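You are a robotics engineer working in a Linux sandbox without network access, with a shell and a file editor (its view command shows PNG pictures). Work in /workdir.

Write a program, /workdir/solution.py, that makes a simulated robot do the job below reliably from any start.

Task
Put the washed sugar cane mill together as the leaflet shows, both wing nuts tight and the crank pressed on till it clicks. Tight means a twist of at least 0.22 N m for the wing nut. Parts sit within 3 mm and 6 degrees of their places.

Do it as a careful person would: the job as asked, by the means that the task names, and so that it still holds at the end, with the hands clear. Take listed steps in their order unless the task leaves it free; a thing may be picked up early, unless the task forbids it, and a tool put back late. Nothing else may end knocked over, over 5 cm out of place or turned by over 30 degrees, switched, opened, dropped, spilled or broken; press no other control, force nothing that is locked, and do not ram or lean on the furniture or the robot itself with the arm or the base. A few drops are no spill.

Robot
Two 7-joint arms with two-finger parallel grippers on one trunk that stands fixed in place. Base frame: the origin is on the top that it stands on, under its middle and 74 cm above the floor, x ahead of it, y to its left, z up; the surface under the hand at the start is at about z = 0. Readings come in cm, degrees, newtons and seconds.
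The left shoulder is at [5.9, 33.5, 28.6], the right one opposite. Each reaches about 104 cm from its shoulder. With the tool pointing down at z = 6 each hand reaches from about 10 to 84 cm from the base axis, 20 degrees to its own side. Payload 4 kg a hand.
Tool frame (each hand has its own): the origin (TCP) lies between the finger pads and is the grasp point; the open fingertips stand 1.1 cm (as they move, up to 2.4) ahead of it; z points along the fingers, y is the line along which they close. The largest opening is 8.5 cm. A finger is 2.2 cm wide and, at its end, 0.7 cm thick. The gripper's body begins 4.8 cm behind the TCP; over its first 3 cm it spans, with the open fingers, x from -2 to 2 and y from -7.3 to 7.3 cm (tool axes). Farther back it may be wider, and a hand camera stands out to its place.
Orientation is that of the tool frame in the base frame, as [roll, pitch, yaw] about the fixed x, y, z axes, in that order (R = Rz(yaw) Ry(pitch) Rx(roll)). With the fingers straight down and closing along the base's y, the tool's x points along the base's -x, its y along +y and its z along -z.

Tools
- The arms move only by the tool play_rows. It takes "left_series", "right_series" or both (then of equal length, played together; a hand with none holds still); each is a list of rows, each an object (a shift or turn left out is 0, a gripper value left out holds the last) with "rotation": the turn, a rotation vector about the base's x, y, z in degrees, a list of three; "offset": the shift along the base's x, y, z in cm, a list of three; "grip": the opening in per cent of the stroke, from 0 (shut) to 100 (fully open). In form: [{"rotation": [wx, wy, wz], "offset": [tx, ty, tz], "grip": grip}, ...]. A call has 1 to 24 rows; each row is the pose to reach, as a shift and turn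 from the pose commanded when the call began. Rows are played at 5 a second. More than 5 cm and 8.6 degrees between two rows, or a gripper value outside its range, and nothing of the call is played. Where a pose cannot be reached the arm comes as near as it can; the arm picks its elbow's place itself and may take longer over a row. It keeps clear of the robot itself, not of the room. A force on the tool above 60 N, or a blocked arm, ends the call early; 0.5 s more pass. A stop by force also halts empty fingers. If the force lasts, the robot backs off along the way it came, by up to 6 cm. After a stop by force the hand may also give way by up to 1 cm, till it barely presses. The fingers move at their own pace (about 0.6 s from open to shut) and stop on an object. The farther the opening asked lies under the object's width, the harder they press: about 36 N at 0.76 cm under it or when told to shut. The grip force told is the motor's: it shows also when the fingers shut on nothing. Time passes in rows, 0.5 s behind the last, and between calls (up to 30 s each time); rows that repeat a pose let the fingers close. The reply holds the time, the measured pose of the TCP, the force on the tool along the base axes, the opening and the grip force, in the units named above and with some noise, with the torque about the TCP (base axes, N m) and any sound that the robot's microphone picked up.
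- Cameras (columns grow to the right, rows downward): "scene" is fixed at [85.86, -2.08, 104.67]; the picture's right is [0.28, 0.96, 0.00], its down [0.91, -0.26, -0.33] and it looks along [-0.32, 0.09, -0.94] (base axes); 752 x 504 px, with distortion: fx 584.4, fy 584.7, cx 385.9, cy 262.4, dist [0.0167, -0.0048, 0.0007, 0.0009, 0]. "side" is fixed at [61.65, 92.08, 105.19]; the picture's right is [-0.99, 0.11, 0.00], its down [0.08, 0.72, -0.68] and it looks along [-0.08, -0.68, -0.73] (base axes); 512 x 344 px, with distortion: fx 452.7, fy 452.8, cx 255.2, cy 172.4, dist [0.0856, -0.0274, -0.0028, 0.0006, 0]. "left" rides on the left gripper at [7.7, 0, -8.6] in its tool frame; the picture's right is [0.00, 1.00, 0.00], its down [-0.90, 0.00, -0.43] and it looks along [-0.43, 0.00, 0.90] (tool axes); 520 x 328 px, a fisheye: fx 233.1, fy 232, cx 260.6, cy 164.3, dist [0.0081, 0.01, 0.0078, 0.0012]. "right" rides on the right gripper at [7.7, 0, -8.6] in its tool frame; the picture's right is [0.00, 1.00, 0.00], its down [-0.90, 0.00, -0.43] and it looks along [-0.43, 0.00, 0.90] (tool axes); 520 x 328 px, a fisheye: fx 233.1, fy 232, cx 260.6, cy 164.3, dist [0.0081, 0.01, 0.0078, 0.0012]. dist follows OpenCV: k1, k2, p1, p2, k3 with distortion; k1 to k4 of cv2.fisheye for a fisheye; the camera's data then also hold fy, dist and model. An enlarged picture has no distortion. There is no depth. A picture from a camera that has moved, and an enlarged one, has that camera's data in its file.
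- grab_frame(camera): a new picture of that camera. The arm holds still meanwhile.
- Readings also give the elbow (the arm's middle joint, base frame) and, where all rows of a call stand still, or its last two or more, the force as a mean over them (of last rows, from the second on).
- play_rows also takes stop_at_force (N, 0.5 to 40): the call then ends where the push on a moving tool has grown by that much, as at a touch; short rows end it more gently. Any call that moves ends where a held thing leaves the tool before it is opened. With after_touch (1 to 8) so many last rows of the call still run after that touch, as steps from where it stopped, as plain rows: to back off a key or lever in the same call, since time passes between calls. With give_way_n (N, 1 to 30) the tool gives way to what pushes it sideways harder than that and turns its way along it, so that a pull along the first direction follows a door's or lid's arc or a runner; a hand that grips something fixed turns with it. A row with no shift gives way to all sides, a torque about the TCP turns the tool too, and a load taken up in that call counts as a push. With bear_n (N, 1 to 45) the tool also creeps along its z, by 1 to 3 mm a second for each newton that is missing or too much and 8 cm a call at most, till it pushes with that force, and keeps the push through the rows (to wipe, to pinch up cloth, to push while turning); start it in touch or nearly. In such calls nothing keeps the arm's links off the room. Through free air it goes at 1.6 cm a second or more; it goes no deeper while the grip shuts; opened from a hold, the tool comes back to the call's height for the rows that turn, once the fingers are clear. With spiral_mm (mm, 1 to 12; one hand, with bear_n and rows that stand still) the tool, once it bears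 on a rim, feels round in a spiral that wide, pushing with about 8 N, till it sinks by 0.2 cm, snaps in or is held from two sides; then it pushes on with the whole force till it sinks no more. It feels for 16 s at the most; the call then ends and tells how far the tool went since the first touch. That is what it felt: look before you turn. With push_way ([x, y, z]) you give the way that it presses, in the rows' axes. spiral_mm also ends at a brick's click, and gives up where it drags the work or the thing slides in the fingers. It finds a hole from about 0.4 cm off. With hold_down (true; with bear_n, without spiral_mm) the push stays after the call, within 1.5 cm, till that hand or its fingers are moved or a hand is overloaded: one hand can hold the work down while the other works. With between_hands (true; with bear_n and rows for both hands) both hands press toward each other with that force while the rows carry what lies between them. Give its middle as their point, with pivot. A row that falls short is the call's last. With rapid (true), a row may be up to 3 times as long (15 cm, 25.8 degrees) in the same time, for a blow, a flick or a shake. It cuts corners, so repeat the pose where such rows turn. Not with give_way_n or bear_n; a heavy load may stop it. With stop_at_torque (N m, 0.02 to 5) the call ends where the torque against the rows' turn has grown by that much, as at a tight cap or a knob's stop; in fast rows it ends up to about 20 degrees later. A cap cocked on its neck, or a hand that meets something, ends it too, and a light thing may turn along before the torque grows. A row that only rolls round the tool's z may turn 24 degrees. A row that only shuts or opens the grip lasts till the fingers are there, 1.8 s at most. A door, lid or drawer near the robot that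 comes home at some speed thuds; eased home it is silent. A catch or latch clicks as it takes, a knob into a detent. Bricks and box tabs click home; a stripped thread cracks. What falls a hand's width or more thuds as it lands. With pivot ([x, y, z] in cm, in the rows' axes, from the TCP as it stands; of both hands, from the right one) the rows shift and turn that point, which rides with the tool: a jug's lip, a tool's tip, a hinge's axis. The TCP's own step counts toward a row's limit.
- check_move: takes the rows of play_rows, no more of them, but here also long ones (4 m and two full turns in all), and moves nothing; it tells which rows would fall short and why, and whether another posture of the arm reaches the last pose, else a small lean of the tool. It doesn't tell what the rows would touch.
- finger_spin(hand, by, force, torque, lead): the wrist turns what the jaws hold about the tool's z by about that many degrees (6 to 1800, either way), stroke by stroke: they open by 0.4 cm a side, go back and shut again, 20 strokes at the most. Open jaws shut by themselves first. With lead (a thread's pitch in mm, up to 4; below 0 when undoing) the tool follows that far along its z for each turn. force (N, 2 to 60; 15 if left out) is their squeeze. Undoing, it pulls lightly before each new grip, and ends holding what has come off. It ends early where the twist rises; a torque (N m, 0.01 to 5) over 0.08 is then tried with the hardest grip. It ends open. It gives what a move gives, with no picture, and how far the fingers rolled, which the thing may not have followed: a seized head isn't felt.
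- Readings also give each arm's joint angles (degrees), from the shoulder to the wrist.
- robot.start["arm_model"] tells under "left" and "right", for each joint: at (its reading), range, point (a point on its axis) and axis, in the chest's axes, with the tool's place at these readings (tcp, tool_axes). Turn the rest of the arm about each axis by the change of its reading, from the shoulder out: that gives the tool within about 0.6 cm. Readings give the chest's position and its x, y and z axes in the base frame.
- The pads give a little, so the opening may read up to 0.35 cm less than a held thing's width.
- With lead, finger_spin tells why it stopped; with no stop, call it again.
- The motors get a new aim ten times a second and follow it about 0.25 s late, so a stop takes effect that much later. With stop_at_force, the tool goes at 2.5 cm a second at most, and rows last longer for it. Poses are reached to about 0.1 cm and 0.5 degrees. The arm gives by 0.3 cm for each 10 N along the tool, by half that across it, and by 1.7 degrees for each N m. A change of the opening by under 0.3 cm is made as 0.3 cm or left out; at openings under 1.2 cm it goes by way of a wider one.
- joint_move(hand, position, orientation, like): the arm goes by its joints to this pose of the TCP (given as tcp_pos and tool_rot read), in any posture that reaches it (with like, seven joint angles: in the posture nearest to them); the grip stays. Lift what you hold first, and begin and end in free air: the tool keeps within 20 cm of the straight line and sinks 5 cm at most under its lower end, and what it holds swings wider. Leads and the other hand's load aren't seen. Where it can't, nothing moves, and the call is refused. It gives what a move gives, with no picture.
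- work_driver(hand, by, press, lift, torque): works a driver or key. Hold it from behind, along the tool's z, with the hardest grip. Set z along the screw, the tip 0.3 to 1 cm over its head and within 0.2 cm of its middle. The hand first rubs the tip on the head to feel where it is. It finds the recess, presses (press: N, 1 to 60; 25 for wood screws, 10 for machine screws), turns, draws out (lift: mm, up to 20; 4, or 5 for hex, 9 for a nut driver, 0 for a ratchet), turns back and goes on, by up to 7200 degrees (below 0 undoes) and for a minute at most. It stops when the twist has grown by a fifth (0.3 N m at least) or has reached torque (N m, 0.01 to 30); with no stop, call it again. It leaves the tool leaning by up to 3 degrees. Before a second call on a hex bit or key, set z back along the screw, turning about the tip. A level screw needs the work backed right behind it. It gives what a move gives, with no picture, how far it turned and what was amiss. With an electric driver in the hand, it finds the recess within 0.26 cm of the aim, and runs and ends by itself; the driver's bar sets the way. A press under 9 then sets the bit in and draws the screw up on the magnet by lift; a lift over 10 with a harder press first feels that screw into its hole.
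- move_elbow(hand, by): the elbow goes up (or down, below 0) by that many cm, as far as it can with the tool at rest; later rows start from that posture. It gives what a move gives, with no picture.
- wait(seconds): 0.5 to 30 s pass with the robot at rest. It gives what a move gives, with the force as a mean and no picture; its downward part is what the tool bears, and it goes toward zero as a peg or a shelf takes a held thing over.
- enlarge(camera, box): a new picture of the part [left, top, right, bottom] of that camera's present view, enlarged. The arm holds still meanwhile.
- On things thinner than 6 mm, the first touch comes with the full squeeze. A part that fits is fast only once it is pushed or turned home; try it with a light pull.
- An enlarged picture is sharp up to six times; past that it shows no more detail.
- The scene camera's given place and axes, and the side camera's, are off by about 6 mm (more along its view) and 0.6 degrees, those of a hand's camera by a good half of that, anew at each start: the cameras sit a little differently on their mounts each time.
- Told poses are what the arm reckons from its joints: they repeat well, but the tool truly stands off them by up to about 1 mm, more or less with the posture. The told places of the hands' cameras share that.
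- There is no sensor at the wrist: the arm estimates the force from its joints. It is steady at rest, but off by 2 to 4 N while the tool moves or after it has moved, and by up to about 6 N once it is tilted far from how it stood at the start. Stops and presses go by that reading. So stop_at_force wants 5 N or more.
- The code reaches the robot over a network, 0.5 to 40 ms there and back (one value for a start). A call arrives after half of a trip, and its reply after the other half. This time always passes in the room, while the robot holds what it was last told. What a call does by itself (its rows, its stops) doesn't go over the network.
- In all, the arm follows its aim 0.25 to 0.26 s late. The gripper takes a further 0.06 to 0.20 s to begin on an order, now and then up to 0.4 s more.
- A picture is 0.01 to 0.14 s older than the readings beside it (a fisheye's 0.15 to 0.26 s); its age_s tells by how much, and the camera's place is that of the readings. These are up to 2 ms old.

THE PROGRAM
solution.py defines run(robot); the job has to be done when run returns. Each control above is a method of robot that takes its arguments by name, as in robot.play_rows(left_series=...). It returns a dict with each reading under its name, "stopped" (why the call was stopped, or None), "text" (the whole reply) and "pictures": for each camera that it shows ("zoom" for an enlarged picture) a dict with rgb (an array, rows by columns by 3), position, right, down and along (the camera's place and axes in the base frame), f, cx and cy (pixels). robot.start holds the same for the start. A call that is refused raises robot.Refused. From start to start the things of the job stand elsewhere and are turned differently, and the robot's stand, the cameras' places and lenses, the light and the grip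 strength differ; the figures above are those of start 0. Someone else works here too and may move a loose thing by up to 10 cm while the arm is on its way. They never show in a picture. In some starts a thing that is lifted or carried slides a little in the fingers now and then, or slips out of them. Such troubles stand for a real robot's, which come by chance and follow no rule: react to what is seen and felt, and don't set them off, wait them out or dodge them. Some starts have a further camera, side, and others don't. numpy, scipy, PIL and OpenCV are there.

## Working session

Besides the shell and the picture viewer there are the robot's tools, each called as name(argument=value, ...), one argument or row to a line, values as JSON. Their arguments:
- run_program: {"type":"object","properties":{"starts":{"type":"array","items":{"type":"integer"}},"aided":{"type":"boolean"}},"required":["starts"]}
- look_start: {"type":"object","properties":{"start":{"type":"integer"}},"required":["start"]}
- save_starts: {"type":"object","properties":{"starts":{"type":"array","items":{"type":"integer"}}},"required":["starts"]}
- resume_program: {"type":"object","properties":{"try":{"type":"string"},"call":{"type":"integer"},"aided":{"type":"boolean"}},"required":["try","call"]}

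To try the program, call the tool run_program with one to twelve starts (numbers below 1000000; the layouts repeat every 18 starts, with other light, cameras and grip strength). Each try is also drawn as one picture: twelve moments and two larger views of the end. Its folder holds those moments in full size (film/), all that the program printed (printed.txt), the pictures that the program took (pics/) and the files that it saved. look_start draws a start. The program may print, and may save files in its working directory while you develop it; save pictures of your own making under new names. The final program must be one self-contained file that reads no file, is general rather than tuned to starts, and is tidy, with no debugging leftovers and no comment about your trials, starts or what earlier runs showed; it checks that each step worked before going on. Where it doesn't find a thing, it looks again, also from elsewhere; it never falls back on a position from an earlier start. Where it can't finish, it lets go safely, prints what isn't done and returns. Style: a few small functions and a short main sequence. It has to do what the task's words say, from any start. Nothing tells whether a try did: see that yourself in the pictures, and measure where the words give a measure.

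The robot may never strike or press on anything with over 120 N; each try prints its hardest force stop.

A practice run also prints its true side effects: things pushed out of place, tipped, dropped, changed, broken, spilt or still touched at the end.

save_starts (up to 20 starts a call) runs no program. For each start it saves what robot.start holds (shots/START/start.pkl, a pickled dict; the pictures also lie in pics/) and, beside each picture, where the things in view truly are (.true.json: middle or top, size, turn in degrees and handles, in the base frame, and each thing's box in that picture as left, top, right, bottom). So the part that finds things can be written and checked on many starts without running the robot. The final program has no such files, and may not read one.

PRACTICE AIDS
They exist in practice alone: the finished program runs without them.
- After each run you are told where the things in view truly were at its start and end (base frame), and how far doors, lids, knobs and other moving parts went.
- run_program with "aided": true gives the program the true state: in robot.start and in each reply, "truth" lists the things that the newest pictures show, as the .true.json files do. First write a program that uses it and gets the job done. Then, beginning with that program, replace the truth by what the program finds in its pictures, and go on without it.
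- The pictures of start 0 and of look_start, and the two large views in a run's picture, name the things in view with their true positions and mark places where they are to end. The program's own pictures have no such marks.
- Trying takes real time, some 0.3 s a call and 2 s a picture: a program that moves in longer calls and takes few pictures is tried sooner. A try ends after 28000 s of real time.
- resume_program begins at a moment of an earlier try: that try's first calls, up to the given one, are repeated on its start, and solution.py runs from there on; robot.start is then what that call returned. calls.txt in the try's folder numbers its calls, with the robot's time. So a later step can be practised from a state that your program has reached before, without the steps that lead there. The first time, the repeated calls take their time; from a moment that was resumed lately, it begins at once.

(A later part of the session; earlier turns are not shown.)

```bash
cd /workdir; cat src/g_handling.py src/f_plans.py
```

```text
# ---------------------------------------------------------------- looking at a part, taking it and setting it down

ON_TABLE, OVER_MILL = 1.1, 16.5


def inspect(bench, thing, spot):
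    """Looks closely for the thing at a spot; from two sides, unless it clearly rests as usual. Returns the pictures."""
    size, middle, pictures, blind = thing.shape.radius, np.r_[spot[:2], bench.level(spot) + 1.5], [], []
    for _ in range(2):
        arm = view(bench, middle, 19 + 0.8 * size, pictures, blind)
        pictures.append(arm.look(middle + (size + 2) * CUBE * [1, 1, 0]))
        merit, share, pose = sighting(bench, pictures, thing.kind, [middle * [1, 1, 0]], 3, thing)
        blind = edge_on(thing.kind, pose)
        if pose is NOWHERE or share > 0.66 and not blind:
            break
    if merit < 1.3 and share < 0.6:
        raise Trouble(f'the {thing.kind.name} is not there')
    thing.pose = pose
    return pictures


def guesses(bench, thing):
    """Spots where the thing may be: where it was, then what wide views show near there, from afar and all over."""
    def shown(picture, spots, cell):
        merit, _, pose = sighting(bench, [picture], thing.kind, spots, cell, thing)
        return [thing.kind.middle(pose)] if merit > 1.0 else []

    def near(spot):
        try:
            return shown(view(bench, spot * [1, 1, 0], 30).look(), table_spots(bench, 7, spot, 14), 4.5)
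        except Trouble:
            return []

    if thing.pose is not NOWHERE:
        yield thing.middle
        yield from near(thing.middle)
    for arm in bench.arms:
        park(bench, arm)
    yield from shown(scene_picture(bench), table_spots(bench, 16), 10)
    for spot in (*(board.middle for board in bench.all_of(*BOARDS)), *table_spots(bench, 26, reach=55)):
        yield from near(spot)


def locate(bench, thing):
    """Finds a loose thing exactly. Returns close pictures of it."""
    for spot in guesses(bench, thing):
        with contextlib.suppress(Trouble):
            return inspect(bench, thing, spot)
    thing.pose = NOWHERE
    raise Trouble(f'the {thing.kind.name} is not to be seen')


def grasp(bench, arm, thing, pose, grip, pictures=()):
    """Shuts the fingers on the thing, which has about this pose; the pictures show it from elsewhere.

    Returns by how much the thing is rolled from the pose that the grip is made for.
    """
    arm.set_width(grip.opening)
    go(bench, arm, pose @ grip.pose @ shift(z=-STAND_OFF))
    pictures = [*pictures, arm.look(around(thing.corners, 0.7))]
    level, screens = thing.kind.level(thing.pose), bench.placed(thing)
    rough = max((at_rest(pictures, thing.kind, start, screens, 0.6) for start in (thing.pose, level @ inv(thing.pose) @ level)),
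                key=lambda result: result[1])[0]
    thing.pose, share = at_rest(pictures[-1:], thing.kind, rough, screens, 0.15)
    if share < 0.35:
        raise Trouble(f'the {thing.kind.name} has moved')
    tool = thing.kind.nearest(thing.pose, pose) @ grip.pose
    tool = shift(z=max(0, bench.level(tool[:3, 3]) - 0.05 - lowest(*gripper(tool, grip.width)[0])) - grip.press) @ tool
    arm.slide(tool @ shift(z=-STAND_OFF))
    arm.slide(tool, stop_at_force=7)
    arrived = gap(arm.pose, tool)[0] < 0.35
    if arrived:
        arm.set_width(grip.shut)
    if not arrived or not grip.fits(arm.width):
        bench.misses.append(tool)
        arm.set_width(grip.opening)
        arm.slide(tool @ shift(z=-STAND_OFF))
        raise Trouble(f'the {thing.kind.name} is not between the fingers' if arrived else 'something is in the way')
    rolled = inv(thing.kind.level(thing.pose)) @ thing.pose
    arm.hold(thing, grip, inv(grip.pose) @ rolled)
    return rolled


def lift(bench, arm):
    """Lifts the held thing off what it stands on, or out of the mill."""
    pose = arm.pose @ arm.in_hand
    rise = (OVER_MILL - lowest(arm.held.shape, pose)) * bench.over_mill(arm.held.kind.middle(pose))
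    arm.slide(shift(z=max(rise, 3)) @ arm.pose, 1.0)


def take(bench, arm, thing, carry, pictures):
    """Picks the thing up. Returns the pose that it will have at the end of the carry."""
    rolled = grasp(bench, arm, thing, carry.start, carry.grip, pictures)
    if carry.grip.final:
        see_gripped(bench, arm, arm.look(around(thing.corners, 0.5)))
    lift(bench, arm)
    return carry.end @ rolled


def fit_held(bench, arm, picture, spread, doubt, angle=0):
    """Like refine, for the held thing: it moves between the pads, from a start that is turned there by angle."""
    thing, tool = arm.held, arm.pose
    pads = axes(apply(tool, (0, 0, fingertip(arm.width) - 0.7)), tool[:3, 1], Z - tool[:3, 1] * tool[2, 1])
    start = moved(thing.shape, tool @ arm.bias @ arm.in_hand, np.r_[0, 0, 0, Y * angle], pads)
    level, down, swing = spread
    return refine([picture], thing.shape, start, [level, 0.03, down, 0.2, swing, 0.2], bench.placed(), doubt, pads)


def see_gripped(bench, arm, picture):
    """Learns how the thing sits in the fingers while it still stands at a known height, and so by how much it
    looks farther from the camera than it is."""
    thing = arm.held
    seen, share = fit_held(bench, arm, picture, (0.15, 0.15, 0.2), 0.3)
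    if share < 0.25:
        raise Trouble(f'the {thing.kind.name} sits askew in the fingers')
    sight = thing.kind.middle(seen) - picture.pose[:3, 3]
    arm.bias = shift(*sight @ arm.pose[:3, :3] * (thing.kind.middle(seen) - thing.middle)[2] / min(sight[2], -5))
    arm.in_hand = inv(arm.pose @ arm.bias) @ seen


def see_held(bench, arm, picture):
    """Corrects where the held thing sits in the fingers. The more it would have slid, the clearer that has to show."""
    fits = [fit_held(bench, arm, picture, spread, doubt)
            for spread, doubt in (((0.02, 0.02, 0.2), 0.6), ((0.02, 0.5, 2), 1.2), ((0.5, 0.5, 8), 1.2))]
    if max(share for _, share in fits) < 0.45:
        fits += [fit_held(bench, arm, picture, (0.5, 0.5, 8), 1.2, angle) for angle in range(-75, 76, 10)]
    seen, share = fits[np.argmax([share - (0, 0.03, 0.15)[min(k, 2)] for k, (_, share) in enumerate(fits)])]
    arm.in_hand = inv(arm.pose @ arm.bias) @ seen
    arm.held.pose = arm.pose @ arm.in_hand
    if share < 0.25:
        raise Trouble(f'the {arm.held.kind.name} sits askew in the fingers')


def bring(arm, pose):
    """The pose of the tool that puts the held thing at this pose."""
    return pose @ inv(arm.in_hand)


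def let_go(bench, arm):
    """Opens the fingers, if they hold anything, and draws them back."""
    if arm.held:
        arm.held.pose, arm.held = arm.pose @ arm.in_hand, None
        bench.set_frame(bench.frame.pose)
        arm.set_width(max(arm.grip.opening, arm.width + 0.6))
        arm.slide(arm.pose @ shift(z=-STAND_OFF), 1.5)


def set_down(bench, arm, pose):
    """Stands the held thing on the table."""
    go(bench, arm, bring(arm, shift(z=2.0) @ pose))
    if not arm.slide(bring(arm, shift(z=0.4) @ pose), 0.4, stop_at_force=6):
        arm.slide(bring(arm, shift(z=-0.1) @ pose), 0.1, stop_at_force=6)
    let_go(bench, arm)


def stand_up(bench, arm, nut, carry, pictures):
    """Tips a lying nut up in its place. The hold on its wing tips is poor, so it stays low."""
    grasp(bench, arm, nut, carry.start, carry.grip, pictures)
    lying = shift(z=bench.level(nut.middle)) @ grounded(nut.shape, NUT.nearest(nut.pose, carry.start))
    way = [step @ inv(lying) @ arm.pose for step in tipping(lying, lying @ inv(carry.start) @ carry.end)]
    arm.follow([shift(z=0.35) @ pose for pose in (arm.pose, *way[:-1])] + [shift(z=0.12) @ way[-1]])
    let_go(bench, arm)


def hand_over(bench, giver, pose, carry):
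    """Holds the thing out at this pose, and takes it with the other hand for that carry. Returns that arm."""
    taker, thing, grip = bench.other(giver), giver.held, carry.grip
    go(bench, giver, bring(giver, pose))
    tool = giver.pose @ shift(z=-0.1) @ giver.in_hand @ inv(pose) @ carry.start @ grip.pose
    taker.set_width(grip.opening)
    travel(bench, taker, tool @ shift(z=-STAND_OFF))
    if not taker.slide(tool, stop_at_force=7):
        taker.set_width(grip.shut)
    if not grip.fits(taker.width):
        taker.set_width(grip.opening)
        taker.slide(tool @ shift(z=-STAND_OFF))
        raise Trouble(f'the {thing.kind.name} does not pass from hand to hand')
    giver.held = None
    taker.hold(thing, grip, inv(grip.pose))
    giver.set_width(giver.grip.opening)
    giver.slide(giver.pose @ shift(z=-STAND_OFF), 1.5)
    return taker


def put_aside(bench, arm, elsewhere=False):
    """Stands the held thing on the place of the table that it came from or else on a bare one."""
    thing, kind = arm.held, arm.held.kind
    rolled = inv(kind.level(arm.taken_from)) @ arm.taken_from
    grip = Grip(rolled @ inv(arm.in_hand), arm.width)
    hanging = DOWN @ inv(grip.pose)
    hanging = shift(z=-min(lowest(thing.shape, hanging), lowest(*gripper(DOWN, arm.width)[0]))) @ hanging

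    def places(rests, size):
        poses = [shift(*spot) @ turn(Z * yaw) @ rest for spot in free_spots(bench, thing, arm, arm, size)
                 for yaw in range(0, 360, 30) for rest in rests]
        return [pose for pose in poses if clearance([(thing.shape, shift(z=0.3) @ pose)], bench.placed(), 0.2) >= 0.2]

    back = [kind.level(arm.taken_from)] if lowest(thing.shape, arm.taken_from) < ON_TABLE and not elsewhere else []
    for poses in (back, places(kind.stands, 1), places(kind.stands, 0.5), places([hanging], 0.5)):
        costs = [awkwardness(bench, arm, thing, pose, grip) for pose in poses]
        if min(costs, default=np.inf) < np.inf:
            return set_down(bench, arm, poses[np.argmin(costs)] @ rolled)
    raise Trouble(f'there is no place for the {kind.name}')
# ---------------------------------------------------------------- ways to hold and to carry the parts

STAND_OFF = 4.5
Carry = collections.namedtuple('Carry', 'cost grip start end onward', defaults=[None])


class Grip:
    """The tool's pose in a part's own axes, the part's width there, and whether it can be fitted so.

    The open fingers are wider than the part by spare; told to shut so far, they may miss its width by play.
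    The fingertips aim deeper by press, so as to graze the table.
    """

    def __init__(self, pose, width, final=False, cost=0, spare=1.2, play=0.35, press=0.0, shut=0.0):
        self.pose, self.width, self.final, self.cost, self.play = pose, width, final, cost, play
        self.opening, self.press, self.shut = min(8.4, width + spare), press, shut

    def fits(self, width):
        """Whether fingers that have shut to this width hold the part."""
        return width > self.shut + EMPTY and abs(width + 0.1 - self.width) < self.play


def grips(point, closing, approach, width, bite, leans=(0,), final=False, cost=0, **more):
    """Grips whose fingertips reach by bite past a point. They lean about the line of closing, best by the first lean."""
    return [Grip(axes(point, side * closing, apply(turn(closing * lean), approach)) @ shift(z=bite - fingertip(width)),
                 width, final, cost + abs(lean - leans[0]), **more) for lean in leans for side in SIDES]


LEANS = (0, 12, -12, 25, -25)
GRIPS = {
    PAN: grips((0, -7.45, 2.2), Y, -Z, 0.3, 1.15, (0,), True) + grips((0, -7.45, 2.2), Y, -Z, 0.3, 0.9, LEANS, True, 10)
    + grips((0, 7.45, 2.2), Y, -Z, 0.3, 1.2, LEANS) + grips((0, -7.45, 2.2), Y, -Z, 0.3, 1.2, LEANS)
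    + grips((4.05, 0, 2.2), X, -Z, 0.3, 1.2, LEANS) + grips((-4.05, 0, 2.2), X, -Z, 0.3, 1.2, LEANS),
    SIEVE: grips((0, 0, 4.2), Y, -Z, 0.3, 1.4, LEANS, True) + grips((0, 0, 1.9), X, -Y, 7.4, 0.13, press=0.3, shut=6.9),
    LOWER: grips((0, 0, 0), Y, -Z, 3.9, 0.9, LEANS, True),
    DRIVE: grips((0.3, 0, 0), Y, -Z, 3.95, 0.9, LEANS, True),
    BLOCK: grips((0, 0, 1.6), X, -Z, 1.8, 1.0, (0,), True) + grips((0, 0, 1.6), X, -Z, 1.8, 1.5, LEANS)
    + grips((0, 0, 0), Y, -X, 2.38, 0.0, (-45, -30, -60)) + grips((0, 0, 0), X, -Y, 1.8, 0.0, (45, 30, 60)),
    PLATE: grips((0, 0, 0.4), Y, -Z, 5.6, 0.8, LEANS, True) + grips((5.2, 0, -0.95), X, Z, 1.6, 0.1, (30, 45))
    + grips((4.8, 2.8, 0.4), Z, -Y, 0.8, 1.7, (0,)) + grips((-4.8, 2.8, 0.4), Z, -Y, 0.8, 1.7, (0,)),
    NUT: grips((0, 0, 2.2), Y, -Z, 0.35, 0.8, (0,), True) + grips((0, 0, 1.1), Z, -Y, 2.15, 0.65, LEANS, play=0.7),
    CRANK: grips((1.61, 0, -2.8), X, -Y, 0.82, 0.5, (0, -15), True, spare=0.6)
    + grips((1.61, 0, -2.8), X, Y, 0.82, 0.65, (0, 15), True)
    + grips((4.8, 0, -7.5), Z, Y, 2.6, 0.5, (45, 30, 60, 0, -30)) + grips((4.8, 0, -7.5), Z, -Y, 2.6, 0.5, (-45, -30, -60, 0, 30)),
}
# A lying nut is held by its wing tips and tipped about the rim of its hub, to a slant from which it settles upright.
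WING_TIPS = grips((0, -0.76, 1.5), X, -Y, 3.55, 0, press=0.15, shut=3.15)
TIPPING = [shift(y=-0.76) @ turn(X * -angle) @ shift(y=0.76) for angle in range(0, 61, 6)]


def pinches(thing):
    """Rough grips, good only for moving the thing to a better place. Those are best that catch its widest points well."""
    pose, found = thing.kind.level(thing.pose), []
    along = axes(thing.middle, pose[:3, np.abs(pose[2, :3]).argmin()], -Z)
    for yaw, lean, lift in itertools.product(range(0, 360, 15), (0, 15, -15, 30, -30), (0.05, 0.45, 0.9)):
        tool = along @ turn(Z * yaw) @ turn(Y * lean)
        tool = shift(z=thing.corners[:, 2].min() + lift + 1.1 * abs(tool[2, 0]) - tool[2, 3]) @ tool
        points = apply(inv(tool) @ thing.pose, thing.shape.skin)
        caught, near = (points[(np.abs(points[:, 0]) < 1.1 + more) & (points[:, 2] < more), 1] for more in (-0.2, 0.3))
        if len(caught) and 0.2 < np.ptp(near) < 7.5:
            width = np.ptp(near)
            tool = tool @ shift(0, (near.min() + near.max()) / 2, -fingertip(width))
            cost = 30 * width + 100 * (width - np.ptp(caught) + lift) + abs(lean)
            found.append(Grip(inv(pose) @ tool, width, False, cost, 1.5, 2.0))
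    return found


def awkwardness(bench, arm, thing, pose, grip, least_room=0.1):
    """What it costs the arm to hold the thing at this pose with this grip; inf if it can't."""
    tool = pose @ grip.pose
    back, lean = tool @ shift(z=-STAND_OFF), tilt_of(tool[:3, 2], -Z)
    if lean > 91 or min(arm.slack(tool), arm.slack(back), arm.slack(shift(z=5) @ tool)) < 3:
        return np.inf
    if any(np.all(np.array(gap(tool @ turn(Z * flip), miss)) < (0.5, 8)) for miss in bench.misses for flip in (0, 180)):
        return np.inf
    boards = bench.all_of(*BOARDS)
    floors, others = [(board.shape, board.pose) for board in boards], bench.placed(thing, *boards)
    hands = [gripper(tool, grip.width), gripper(tool, grip.opening), gripper(back, grip.opening)]
    if any(min(lowest(*piece) for piece in hand) < -0.2 or clearance(hand, floors, 0.0) < -0.2 for hand in hands[:2]):
        return np.inf
    room = min(clearance(hand + arm.body(tool, 0)[:2], others + bench.fixtures[:1], 1.5) for hand in hands)
    posture = arm.posture(tool)
    strain = max(0, 25 - arm.slack(tool)) + 0.05 * abs(posture[5]) + 0.1 * abs(posture[3])
    return np.inf if room < least_room else grip.cost + 0.5 * lean + strain + 15 / room


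def ways(bench, arm, thing, among, *poses):
    """For each of these grips that is possible at one of the poses, its least cost and the pose that gives it."""
    variants = [variant for pose in poses for variant in thing.kind.variants(pose)]
    costs = {grip: min(((awkwardness(bench, arm, thing, variant, grip), variant) for variant in variants),
                       key=lambda pair: pair[0]) for grip in among}
    return {grip: pair for grip, pair in costs.items() if pair[0] < np.inf}


def cheapest(carries):
    return min([Carry(np.inf, None, None, None), *carries], key=lambda carry: carry.cost)


def best_carry(first, second, more=0.0):
    """The cheapest carry with a grip that two sets of ways share; more is added to its cost."""
    return cheapest(Carry(first[grip][0] + second[grip][0] + more, grip, first[grip][1], second[grip][1])
                    for grip in first if grip in second)


def tipping(start, end):
    """The poses of a lying nut that is turned on the spot and then tipped to its end pose."""
    turned = end @ inv(TIPPING[-1])
    return between(start, turned, 1, 8)[:-1] + [turned @ step for step in TIPPING]


def tippings(bench, arm, thing, pose, yaws=(0,), least_room=0.8):
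    """The carries with which the arm can stand up a nut that lies at this pose on a level place, far from the edge."""
    if thing.kind is not NUT or abs(pose[2, 2]) > 0.1 or bench.from_edge(pose[:3, 3]) < 9:
        return
    lying = axes(pose[:3, 3], Z, pose[:3, 2])
    if np.ptp([bench.level(point) for point in around(apply(lying, [-Z, 2 * Z]), 0.8 + least_room)]) > 0:
        return
    for grip, yaw in itertools.product(WING_TIPS, yaws):
        end = lying @ turn(Y * yaw) @ TIPPING[-1]
        way = tipping(lying, end)[::-1]
        if (end @ grip.pose)[2, 0] > 0 and all(arm.slack(step @ grip.pose) > 3 for step in way):
            cost = max(awkwardness(bench, arm, thing, step, grip, least_room) for step in (*way[::4], lying))
            yield Carry(cost + 0.1 * abs(yaw), grip, lying, end)


def free_spots(bench, thing, giver, taker, size=1):
    """Places on the table or on a board that one arm reaches and where the other works easily, the best first.

    They are bare as far around as the thing reaches, times size.
    """
    heights = np.full((400, 400), -1.0, np.float32)
    solids = [np.c_[bench.table, np.zeros(len(bench.table))]]
    solids += [apply(pose, solid) for shape, pose in bench.placed(thing) + bench.fixtures for solid in shape.solids]
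    for solid in sorted(solids, key=lambda corners: corners[:, 2].max()):
        cv2.fillConvexPoly(heights, cv2.convexHull((solid[:, 1::-1] * 2 + 200).round().astype(np.int32)), solid[:, 2].max())
    room = sum(cv2.distanceTransform(np.uint8(np.abs(heights - level) < 0.1), cv2.DIST_L2, 5) for level in (0, BOARD_TOP)) / 2
    places = np.dstack([*(np.indices(heights.shape) - 200) / 2, heights])
    reach = {hand: np.linalg.norm((places - hand.shoulder)[..., :2], axis=2) for hand in bench.arms}
    inside = cv2.distanceTransform(np.uint8(heights >= 0), cv2.DIST_L2, 5) / 2
    merits = (6 * np.minimum(room - thing.shape.radius, 6) + 2 * np.minimum(inside, 22) - np.abs(reach[taker] - 48)
              - np.maximum(reach[giver] - 64, 0) - (1 if thing.kind is NUT else 0.3) * np.linalg.norm(places - thing.middle, axis=2))
    merits[(room < size * thing.shape.radius + 1) | (places[..., 0] < 15) | (np.minimum(*reach.values()) < 27)
           | (reach[taker] > 70) | (reach[giver] > 80)] = -np.inf
    spots = []
    while len(spots) < (12 if thing.kind is NUT else 4) and merits.max() > -np.inf:
        spots.append(places.reshape(-1, 3)[merits.argmax()])
        merits[np.linalg.norm(places - spots[-1], axis=2) < 8] = -np.inf
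    return spots


def handovers(bench, giver, thing, holds, fits):
    """The carries of a flat part that is held the wrong way to where the other hand can take it the right way.

    A sieve can't be stood on the table, so it has to go on from there to one of that hand's fits.
    """
    taker, wrong = bench.other(giver), [grip for grip in holds if not grip.final and thing.kind in (SIEVE, PLATE)]
    spots = [spot for spot in table_spots(bench, 10, (48, 0), 20) if wrong and bench.from_edge(spot) > 10
             and clearance([(thing.shape, shift(*spot))], [(FRAME.shape, bench.frame.pose)]) == 3]
    for spot, yaw, slant in itertools.product(spots, range(0, 360, 30), (75, 50)):
        pose = shift(*spot + 22 * Z) @ turn(Z * yaw) @ turn(X * slant)
        first = best_carry(holds, ways(bench, giver, thing, wrong, pose))
        takes = ways(bench, taker, thing, [grip for grip in GRIPS[thing.kind] if grip.final and first.grip], pose)
        onward = best_carry(takes, fits if thing.kind is SIEVE else takes)
        if onward.grip and all(clearance(giver.body(first.end @ first.grip.pose, first.grip.opening),
                                         taker.body(onward.start @ onward.grip.pose @ shift(z=-back), onward.grip.opening), 6)
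                               >= 0.8 + back / 5 for back in range(0, 21, 5)):
            yield first._replace(cost=first.cost + onward.cost + gap(pose, thing.pose)[0], onward=onward)


def plan(bench, thing, goals, fitters):
    """(arm, carry, whether it is the last) for the first of the fewest carries that get the thing to a goal,
    by a fitter, or that get a lying nut upright. Failing that, the carry ends nowhere: any bare place will do."""
    kind = thing.kind
    arms = bench.nearest_first(thing.middle)
    takes = {arm: ways(bench, arm, thing, GRIPS[kind], thing.pose) for arm in arms}
    fits = {arm: ways(bench, arm, thing, [grip for grip in GRIPS[kind] if grip.final and arm in fitters], *goals)
            for arm in arms}

    def last_carry(arm, pose, holds, *freedom):
        return cheapest([best_carry(holds, fits[arm]), *tippings(bench, arm, thing, pose, *freedom)])

    @functools.lru_cache(None)
    def stopovers(fitter, spot):
        """The thing's poses at a spot, and what it costs to get on from each in one carry, in two and at all."""
        poses = [shift(*spot) @ turn(Z * yaw) @ rest for rest in kind.stands for yaw in range(0, 360, 30)]
        stops = [ways(bench, fitter, thing, GRIPS[kind], pose) for pose in poses]
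        one = [last_carry(fitter, pose, stop).cost for pose, stop in zip(poses, stops)]
        two = [min(best_carry(stop, other, more).cost for other, more in zip(stops, one)) for stop in stops]
        return poses, one, two, [0] * len(poses)

    for arm in arms:
        carry = cheapest([last_carry(arm, thing.pose, takes[arm], range(-160, 161, 20), 0.3),
                          *handovers(bench, arm, thing, takes[arm], fits[bench.other(arm)])])
        if carry.grip:
            return arm, carry, True
    for (further, rough), arm, fitter in itertools.product(((1, False), (2, False), (2, True), (3, False)), arms,
                                                           [arm for arm in arms if fits[arm]]):
        if rough:
            more = ways(bench, arm, thing, pinches(thing), thing.pose)
            takes[arm].update(sorted(more.items(), key=lambda item: item[1][0])[:16])
        spots = [stopovers(fitter, tuple(spot)) for spot in free_spots(bench, thing, arm, fitter) if takes[arm]]
        carry = cheapest(best_carry(takes[arm], ways(bench, arm, thing, takes[arm], pose), more + 8 * rank)
                         for rank, stops in enumerate(spots) for pose, more in zip(stops[0], stops[further]) if more < np.inf)
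        if carry.grip:
            return arm, carry, False
    for arm in arms:
        carry = cheapest(Carry(cost, grip, pose, NOWHERE) for grip, (cost, pose) in takes[arm].items())
        if carry.grip:
            return arm, carry, False
    bench.misses.clear()
    raise Trouble(f'no hand has a grip for the {kind.name}')
```

```bash
cd /workdir; cat src/b_shapes.py; cat src/d_arm.py
```

```text
# ---------------------------------------------------------------- the shapes of the things

SIDES = (-1, 1)
AXIS_Y = 3.77
PAN_Y = -0.25
POST_X = 5.21
STUDS = [(side * POST_X, AXIS_Y - side * 1.91) for side in SIDES]
BOARD_TOP = 0.8
CARD = shift(y=-9.5, z=0.3) @ turn(X * 60)


def frame_shape():
    """The origin is under the middle of the base; x runs along the rollers and y to the back."""
    sharp, smooth = [], [box((-7.5, 7.5), (-9.25, 9.25), (0.3, 1.3), 0.22)]
    for side, stud in zip(SIDES, STUDS):
        post = (side * 4.32, side * 6.1)
        for half in SIDES:
            def y(*offsets):
                return [AXIS_Y + half * offset for offset in offsets]
            smooth.append(box(post, y(1.22, 2.8), (1.3, 13.0), 0.13))
            sharp += [box(side * POST_X + face * np.array([0.33, 0.89]), y(0.84, 1.36), (1.3, 13.0)) for face in SIDES]
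            smooth.append(prism(list(zip(y(0.84, 0.73, 0.73, 0.84), (6.37, 5.95, 1.3, 1.3))), 0, post))
            smooth.append(prism(list(zip(y(0.73, 0.42, 0.42, 0.73), (5.95, 5.64, 1.3, 1.3))), 0, post))
            smooth.append(prism(list(zip(y(0.42, 0.0, 0.0, 0.42), (5.64, 5.53, 1.3, 1.3))), 0, post))
        smooth.append(prism([(AXIS_Y + half * reach, z) for half in SIDES for reach, z in ((4.6, 1.25), (2.8, 5.3))],
                            0, post))
        smooth.append(lathe([(12.9, 0.3), (15.1, 0.3), (15.2, 0.2)], 2, stud, 16))
        smooth.append(box((-2.92, 2.92), (PAN_Y + side * 7.7, PAN_Y + side * 8.3), (1.2, 2.08), 0.08))
        smooth.append(box((side * 4.3, side * 4.9), (-7.2, -4.8), (1.2, 2.08), 0.08))
    return Shape(sharp, smooth, spacing=0.25)


def pan_shape():
    outer, inner = rounded(4.1, 7.5, 0.83), rounded(4.0, 7.4, 0.73)
    walls = [prism([outer[k - 1], outer[k], inner[k], inner[k - 1]], 2, (0.4, 2.2)) for k in range(len(outer))]
    ribs = [box((side * 3.35, side * 4.05), (-3.5 + half * 0.21, -3.5 + half * 0.49), (0.3, 2.2))
            for side in SIDES for half in SIDES]
    floor = np.vstack([prism(outer, 2, (0.41,)), prism(rounded(3.75, 7.15, 0.5), 2, (0.0,))])
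    return Shape(walls + ribs, [floor], spacing=0.2)


def sieve_shape():
    """Its lowest row of holes tells which way is down."""
    holes = [(circle((x, side * 0.15, 0.55), 0.17, 1), side * Y) for x in np.linspace(-2.6, 2.6, 9) for side in SIDES]
    return Shape([box((-3.7, 3.7), (-0.15, 0.15), (0.0, 4.2))], marks=holes, spacing=0.1)


def roller_shape(radius, *shaft):
    return Shape([], [lathe([(-4.08, radius), (4.08, radius)], 0), *(lathe(piece, 0) for piece in shaft)], spacing=0.2)


def drive_shape():
    """The long end of the shaft tells this roller from the other, so its edges count more."""
    shape = roller_shape(1.98, [(-6.3, 0.75), (7.38, 0.75)], [(7.3, 0.58), (8.9, 0.58), (9.08, 0.45)])
    shape.edges[shape.edges[:, 0] > 6.6, -1] *= 4
    return shape


def block_shape():
    across = np.linspace(-1, 1, 7)
    hollow = list(zip(across * 0.61, 1.6 - 0.27 * (1 - across ** 2)))
    slices = [prism([(y, end * z) for y, z in pair for end in SIDES], 0, (-0.9, 0.9)) for pair in zip(hollow, hollow[1:])]
    cheeks = [box((-0.9, 0.9), (side * 0.58, side * 0.8), (-1.6, 1.6), 0.07) for side in SIDES]
    ribs = [box((-0.29, 0.29), (side * 0.65, side * 1.19), (-1.6, 1.6), 0.07) for side in SIDES]
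    return Shape([], slices + cheeks + ribs, spacing=0.08)


def plate_shape():
    """The holes tell which face is up, so they count more."""
    lugs = [box((side * 4.4, side * 6.0), (-0.75, 0.75), (-1.5, 0.1)) for side in SIDES]
    holes = [(circle((x, y - AXIS_Y, 0.4 + 0.4 * side), 0.4, 2), side * Z) for x, y in STUDS for side in SIDES]
    shape = Shape([box((-6.6, 6.6), (-2.8, 2.8), (0.0, 0.8)), *lugs], marks=holes, spacing=0.2)
    shape.edges[shape.edges[:, 12] == MARK, -1] *= 3
    return shape


def nut_shape():
    wing = [(0.55, 0.23), (1.11, 0.42), (1.79, 1.41), (1.8, 1.62), (1.74, 2.02), (1.61, 2.18), (1.43, 2.23),
            (0.94, 2.13), (0.5, 1.2)]
    wings = [prism([(side * x, z) for x, z in wing], 1, (-0.175, 0.175)) for side in SIDES]
    return Shape([lathe([(0.0, 0.76), (1.23, 0.76)]), *wings], spacing=0.06)


def crank_shape():
    """The origin is the mouth of the bore, x is its axis and the arm hangs along -z."""
    hub = lathe([(0.0, 1.2), (0.1, 1.3), (2.13, 1.3), (2.23, 1.2)], 0)
    handle = lathe([(2.13, 0.75), (2.33, 1.05), (2.68, 1.3), (8.1, 1.3), (8.45, 1.1), (8.65, 0.75)], 0, (0.0, -7.5))
    return Shape([], [hub, box((1.2, 2.02), (-0.88, 0.88), (-8.33, 0.0), 0.25), handle], spacing=0.15)


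def board_shape(half_x, half_y, top, chocks, pegs=()):
    """A board with small chocks and pegs on it that reach up to top."""
    chocks = [box((x - 0.6, x + 0.6), (y - 0.38, y + 0.38), (0.7, top)) for x, y in chocks]
    pegs = [lathe([(0.7, 0.3), (top, 0.3)], 2, peg, 6) for peg in pegs]
    return Shape([box((-half_x, half_x), (-half_y, half_y), (0.0, BOARD_TOP))], chocks + pegs, spacing=0.5)


def leaflet_shape():
    return Shape([apply(CARD, box((-21, 21), (0, 30), (-0.3, 0))), box((-20, 20), (-9.2, 9.65), (0.0, 0.2))], spacing=0.7)


# ---------------------------------------------------------------- the shapes of the robot

WRIST = Shape([lathe([(-9.8, 3.75), (-12.0, 3.8), (-14.0, 4.6), (-36.0, 4.8)], sides=12),
               box((-5.5, -2.0), (-2, 2), (-11.7, -7.7)),
               prism([(6.3, -9.4), (9.0, -8.2), (10.1, -10.5), (7.3, -11.9), (3.5, -13.0), (3.5, -11.5)], 1, (-1.4, 1.4)),
               box((3.5, 8.3), (-4.6, 4.6), (-16.2, -13.9))], spacing=0.6)
# The upper arm's shape leaves out the shoulder, which stays put, and widens, since the elbow wanders aside.
UPPER_ARM = Shape([np.vstack([lathe([(11.0, 5.7)], sides=8) * [1, 1.4, 1], lathe([(42.0, 7.0)], sides=8) * [1, 1.7, 1]])],
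                  spacing=1.5)
FOREARM = Shape([lathe([(0.0, 5.5), (34.0, 5.5)], sides=8)], spacing=1.5)
COLUMN = Shape([lathe([(0.0, 5.0), (16.0, 5.0), (28.0, 6.5), (33.0, 5.0)], sides=10)], spacing=1.5)
MAST = Shape([box((-12, 5), (-4.5, 4.5), (0, 12)), lathe([(0.0, 3.5), (90.0, 3.5)], sides=8)], spacing=1.5)


def fingertip(width):
    """How far the fingertips stand ahead of the TCP at this opening."""
    return np.sqrt(5.75 ** 2 - (width / 2 - 0.57) ** 2) - 3.3


@functools.lru_cache(None)
def fingers_shape(width):
    half, tip = width / 2, fingertip(width)
    knuckle = np.array([5.5 + 0.7 * width / 8.5, -6.4 - 2.4 * width / 8.5])

    def link(a, b, half_x):
        return prism([end + (y, z) for end in map(np.array, (a, b)) for y, z in rounded(0.6, 0.6, 0.55)[::2]], 0,
                     (-half_x, half_x))

    finger = [box((-1.1, 1.1), (half, half + 0.7), (tip - 3.75, tip)),
              prism([(half + 0.6, tip - 0.4), (half + 1.3, tip - 1.5), (half + 1.3, tip - 4.2), (half + 0.6, tip - 4.2)],
                    0, (-0.75, 0.75)),
              link((half + 0.65, tip - 4.3), (1.32, -7.75), 1.95),
              link((half + 0.65, tip - 4.3), (half + 2.45, tip - 4.9), 1.35),
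              link((half + 2.45, tip - 4.9), knuckle, 1.35),
              link(knuckle, (3.0, -8.6), 1.35)]
    palm = prism([(-2.2, -5.0), (2.2, -5.0), (4.2, -8.3), (3.75, -10), (-3.75, -10), (-4.2, -8.3)], 0, (-2, 2))
    return Shape([*(solid * [1, side, 1] for solid in finger for side in SIDES), palm], spacing=0.4)


def gripper(pose, width):
    """The fingers and the wrist at this pose and opening, as a list of (shape, pose)."""
    return [(fingers_shape(round(float(np.clip(width, 0, 8.5)), 1)), pose), (WRIST, pose)]


# ---------------------------------------------------------------- the kinds of things

UPRIGHT = 0 * Z
TILTS = [tilt * apply(turn(Z * 360 * k / count), X) for tilt in range(0, 181, 20)
         for count in [max(1, round(18 * np.sin(np.radians(tilt))))] for k in range(count)]


class Kind:
    """A kind of thing: its shape, its colours, the ways it rests and the turns that leave it the same.

    wobble is by how many degrees it may be off a rest; rolls is the axis that it rolls about when it lies;
    stands are the ways to set it down, if these aren't just its rests. Slants are all the ways it may lie
    when it leans on something low.
    """

    def __init__(self, name, shape, colours, rests=(UPRIGHT,), same=(), wobble=0.01, rolls=None, stands=None):
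        self.name, self.shape, self.colours, self.wobble, self.rolls = name, shape, colours.split(), wobble, rolls
        self.same = [np.eye(4)] + [turn(rotvec) for rotvec in same]
        self.rests, self.stands, slants = ([grounded(shape, turn(rotvec) @ shift(*-shape.centre)) for rotvec in rotvecs]
                                           for rotvecs in (rests, stands or rests, TILTS))
        self.slants = [pose for pose in slants if self.middle(pose)[2] < self.middle(self.rests[0])[2] + 1.3]

    def middle(self, pose):
        return apply(pose, self.shape.centre)

    def can_roll(self, pose):
        return self.rolls is not None and abs(pose[2, :3] @ self.rolls) < 0.3

    def level(self, pose):
        """The pose of a lying round thing without its roll."""
        if not self.can_roll(pose):
            return pose
        up = pose[2, :3]
        return pose @ turn(self.rolls * -np.degrees(np.arctan(up @ np.roll(self.rolls, 1) / (up @ np.roll(self.rolls, 2)))))

    def variants(self, pose):
        """The poses in which the thing is as good as at this one."""
        return [self.level(pose) @ same for same in self.same]

    def nearest(self, pose, like):
        """The variant of a pose that is turned most like another pose."""
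        return min(self.variants(pose), key=lambda variant: gap(variant, like)[1])

    def gap(self, a, b):
        """Distance and angle between two poses of this kind."""
        return gap(self.nearest(a, self.level(b)), self.level(b))


ROLLS = [X * 12, X * -12, X * 25, X * -25]
FRAME = Kind('frame', frame_shape(), 'blue')
LEAFLET = Kind('leaflet', leaflet_shape(), 'light')
WIDE_BOARD = Kind('wide board', board_shape(13, 12, 1.8, itertools.product((2.9, 8.1), (-8.1, -6.9))), 'dark', same=[Z * 180])
LONG_BOARD = Kind('long board', board_shape(11.5, 15, 1.6, itertools.product((-3.9, 2.1), (2.0, 5.4, 9.4, 12.9)),
                                            [(7.6, -3.8), (7.6, -10.8)]), 'dark', same=[Z * 180])
PAN = Kind('juice pan', pan_shape(), 'light', wobble=2)
SIEVE = Kind('sieve', sieve_shape(), 'light', [UPRIGHT, X * 90], [Z * 180], stands=[X * 90])
LOWER = Kind('lower roller', roller_shape(1.95, [(-6.3, 0.75), (6.3, 0.75)]), 'light', same=[Z * 180, *ROLLS], rolls=X)
DRIVE = Kind('drive roller', drive_shape(), 'light', same=ROLLS, rolls=X)
BLOCK = Kind('bearing block', block_shape(), 'warm', [UPRIGHT, Y * 90, X * 90, rotvec_of(turn(Y * 32) @ turn(X * 90))],
             np.eye(3) * 180, 0.3, stands=[UPRIGHT, Y * 90, X * 90])
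PLATE = Kind('top plate', plate_shape(), 'blue', [UPRIGHT, X * 36, X * 90, X * 180], [Z * 180], 2, stands=[UPRIGHT])
NUT = Kind('wing nut', nut_shape(), 'light', [UPRIGHT, X * 90, X * 121, X * 180, Y * 49], [Z * 180], 1, Z, [UPRIGHT, X * 90])
CRANK = Kind('crank', crank_shape(), 'blue warm', [X * 90, X * -90, Y * -80.3], wobble=1)
BOARDS = (LONG_BOARD, WIDE_BOARD)
PARTS = (PLATE, CRANK, BLOCK, BLOCK, PAN, DRIVE, LOWER, NUT, NUT, SIEVE)
# ---------------------------------------------------------------- one arm and its camera

LOWEST = np.array([-150, -35, 22, -150, 14, -163])
HIGHEST = np.array([150, 100, 140, 150, 112, 163])
EMPTY = 0.12


class Trouble(Exception):
    """Something didn't go as it should."""


class Arm:
    """An arm with its elbow up. A posture is its six angles other than the upper arm's twist."""

    def __init__(self, robot, side, readings):
        self.robot, self.side, self.readings = robot, side, readings
        self.outward = 1 if side == 'left' else -1
        model = robot.start['arm_model'][side]
        joints = np.array([*model['point'], model['tcp']]) + robot.start['chest position']
        links = np.diff(joints[1::2], axis=0)
        self.shoulder = np.r_[joints[0, :2], joints[1, 2]]
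        self.lengths = np.linalg.norm(links, axis=1)
        twists = np.sign((np.array(model['axis'])[::2] * [Z, *links]).sum(1))
        self.signs = np.array([twists[0], 1, 1, twists[2], 1, twists[3]])
        self.lens = {**robot.start['pictures'][side]}
        self.camera = inv(self.pose) @ axes(self.lens['position'], self.lens['down'], self.lens['along'])
        self.mount = np.eye(4)
        self.held = self.grip = self.in_hand = self.bias = self.taken_from = None
        self.heard = ''

    def reading(self, name):
        return np.array(self.readings[f'{self.side}_{name}'], float)

    @property
    def pose(self):
        pose = shift(*self.reading('tcp_pos'))
        pose[:3, :3] = Rotation.from_euler('xyz', self.reading('tool_rot'), degrees=True).as_matrix()
        return pose

    @property
    def width(self):
        return float(self.reading('gripper_width'))

    def posture(self, pose):
        """The posture that puts the tool at this pose."""
        upper, fore, hand = self.lengths
        reach = pose[:3, 3] - hand * pose[:3, 2] - self.shoulder
        bend = np.arccos(np.clip((reach @ reach - upper ** 2 - fore ** 2) / (2 * upper * fore), -1, 1))
        lift = np.arctan2(np.hypot(*reach[:2]), reach[2]) - np.arctan2(fore * np.sin(bend), upper + fore * np.cos(bend))
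        swing = np.arctan2(reach[1], reach[0])
        wrist = Rotation.from_euler('ZY', [swing, lift + bend]).as_matrix().T @ pose[:3, :3]
        return np.degrees([swing, lift, bend, np.arctan2(wrist[1, 2], wrist[0, 2]),
                           np.arccos(np.clip(wrist[2, 2], -1, 1)), np.arctan2(-wrist[2, 1], wrist[2, 0])])

    def links(self, posture):
        """The poses of the upper arm, the forearm and the tool."""
        swing, lift, bend, twist, tilt, roll = posture
        upper = shift(*self.shoulder) @ turn(Z * swing) @ turn(Y * lift)
        fore = upper @ shift(z=self.lengths[0]) @ turn(Y * bend)
        wrist = fore @ shift(z=self.lengths[1]) @ turn(Z * twist) @ turn(Y * tilt) @ turn(Z * (roll + 180))
        return upper, fore, wrist @ shift(z=self.lengths[2])

    def body(self, pose, width):
        """The two limbs, the hand and what it holds, as a list of (shape, pose)."""
        upper, fore, _ = self.links(self.posture(pose))
        held = [(self.held.shape, pose @ self.in_hand)] if self.held else []
        return [(UPPER_ARM, upper), (FOREARM, fore), *gripper(pose, width), *held]

    def sweep(self, start, goal, step, angle):
        """The tool's poses, at most step and angle apart, while the joints go evenly from start to goal."""
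        first, last, count = self.posture(start), self.posture(goal), 1
        while True:
            poses = [self.links(posture)[2] for posture in np.linspace(first, last, count + 1)]
            excess = (np.array([gap(a, b) for a, b in zip(poses, poses[1:])]) / (step, angle)).max()
            if excess <= 1:
                return poses[1:]
            count = int(count * excess) + 1

    def slack(self, pose):
        """By how many degrees the joints stay inside their ranges at this pose."""
        posture = self.posture(pose)
        return min((posture - LOWEST).min(), (HIGHEST - posture).min())

    def hold(self, thing, grip, in_hand):
        """Notes that the fingers have shut on the thing, which has this pose in the tool's axes."""
        self.held, self.grip, self.in_hand, self.bias = thing, grip, in_hand, np.eye(4)
        self.taken_from = thing.pose = self.pose @ in_hand

    def call(self, control, **arguments):
        """Uses a control of the robot, and notices if the held thing is gone."""
        reply = getattr(self.robot, control)(**arguments)
        self.readings.update(reply)
        self.heard += str(reply.get('heard') or '')
        if self.held and self.width < self.grip.shut + EMPTY:
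            lost, self.held = self.held, None
            if lost.seat is None:
                lost.pose = grounded(lost.shape, self.pose @ self.in_hand)
            raise Trouble(f'the {lost.kind.name} has left the fingers')
        return reply

    def play(self, poses, width=None, **options):
        """Takes the tool through the poses, one a row. Returns why it was stopped, or None."""
        grip = {} if width is None else {'grip': float(np.clip(width / 0.085, 0, 100))}
        while len(poses):
            start, rows = self.pose, []
            for pose in poses[:24]:
                rotation = rotvec_of(pose @ inv(start))
                if rows and np.linalg.norm(rotation) > 165:
                    break
                rows.append({'offset': (pose - start)[:3, 3].tolist(), 'rotation': rotation.tolist(), **grip})
            stopped = self.call('play_rows', **{f'{self.side}_series': rows}, **options)['stopped']
            if stopped:
                return stopped
            poses = poses[len(rows):]
        return None

    def slide(self, goal, step=3.0, **options):
        """Takes the tool straight to the goal."""
        return self.play(between(self.pose, goal, step, 6.0), **options)

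    def set_width(self, width):
        self.play([self.pose], width)

    def raise_elbow(self):
        """Puts the elbow back up if it has wandered aside."""
        if np.linalg.norm(self.reading('elbow') - self.links(self.posture(self.pose))[1][:3, 3]) > 7:
            self.call('move_elbow', hand=self.side, by=40)

    def follow(self, poses, rapid=False):
        """Takes the tool through free air, in stretches: the elbow wanders as the wrist turns."""
        wrist = np.array([self.posture(pose)[[3, 5]] for pose in (self.pose, *poses)])
        strain = np.cumsum(np.maximum(np.abs(np.diff(wrist, axis=0)).max(1), 3)) // 66
        for stretch in np.split(np.array(poses), np.flatnonzero(np.diff(strain)) + 1):
            self.raise_elbow()
            if self.play(stretch, rapid=rapid) or gap(self.pose, stretch[-1])[0] > 1.5:
                raise Trouble(f'the {self.side} arm was stopped on its way')

    def look(self, points=None):
        """An enlarged picture, from the hand's camera, of the place that the points span, or of all it sees."""
        self.call('wait', seconds=0.5)
        lens, size = self.lens, np.array(self.lens['rgb'].shape[1::-1])
        matrix = np.array([[lens['f'], 0, lens['cx']], [0, lens['fy'], lens['cy']], [0, 0, 1]])
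        local = CUBE * 9 if points is None else apply(inv(self.pose @ self.camera), points)
        slopes = np.clip(local[:, :2] / np.maximum(local[:, 2:], 0.5), (-1.2, -0.8), (1.2, 0.8))
        pixels = cv2.fisheye.distortPoints(slopes[None], matrix, np.array(lens['dist']))[0].clip(0, size)
        half = np.clip(np.ptp(pixels, axis=0).max() / 2 + 5, size[0] / 12, size[1] / 2 - 2)
        middle = np.clip((pixels.min(0) + pixels.max(0)) / 2, half, size - half)
        zoom = self.robot.enlarge(camera=self.side, box=[*map(float, middle - half), *map(float, middle + half)])
        told = dict(zip(('right', 'down', 'along', 'position'), (self.pose @ self.camera)[:3].T))
        return Picture({**zoom['pictures']['zoom'], **told}, self.mount, gripper(self.pose, self.width)[:1])

    def swing_to(self, goal):
        """Goes to the goal by the joints, with the elbow straight up."""
        like = np.insert(self.posture(goal) * self.signs, 2, 0.0)
        angles = Rotation.from_matrix(goal[:3, :3]).as_euler('xyz', degrees=True)
        self.call('joint_move', hand=self.side, position=goal[:3, 3].tolist(), orientation=angles.tolist(),
                  like=like.tolist())
```

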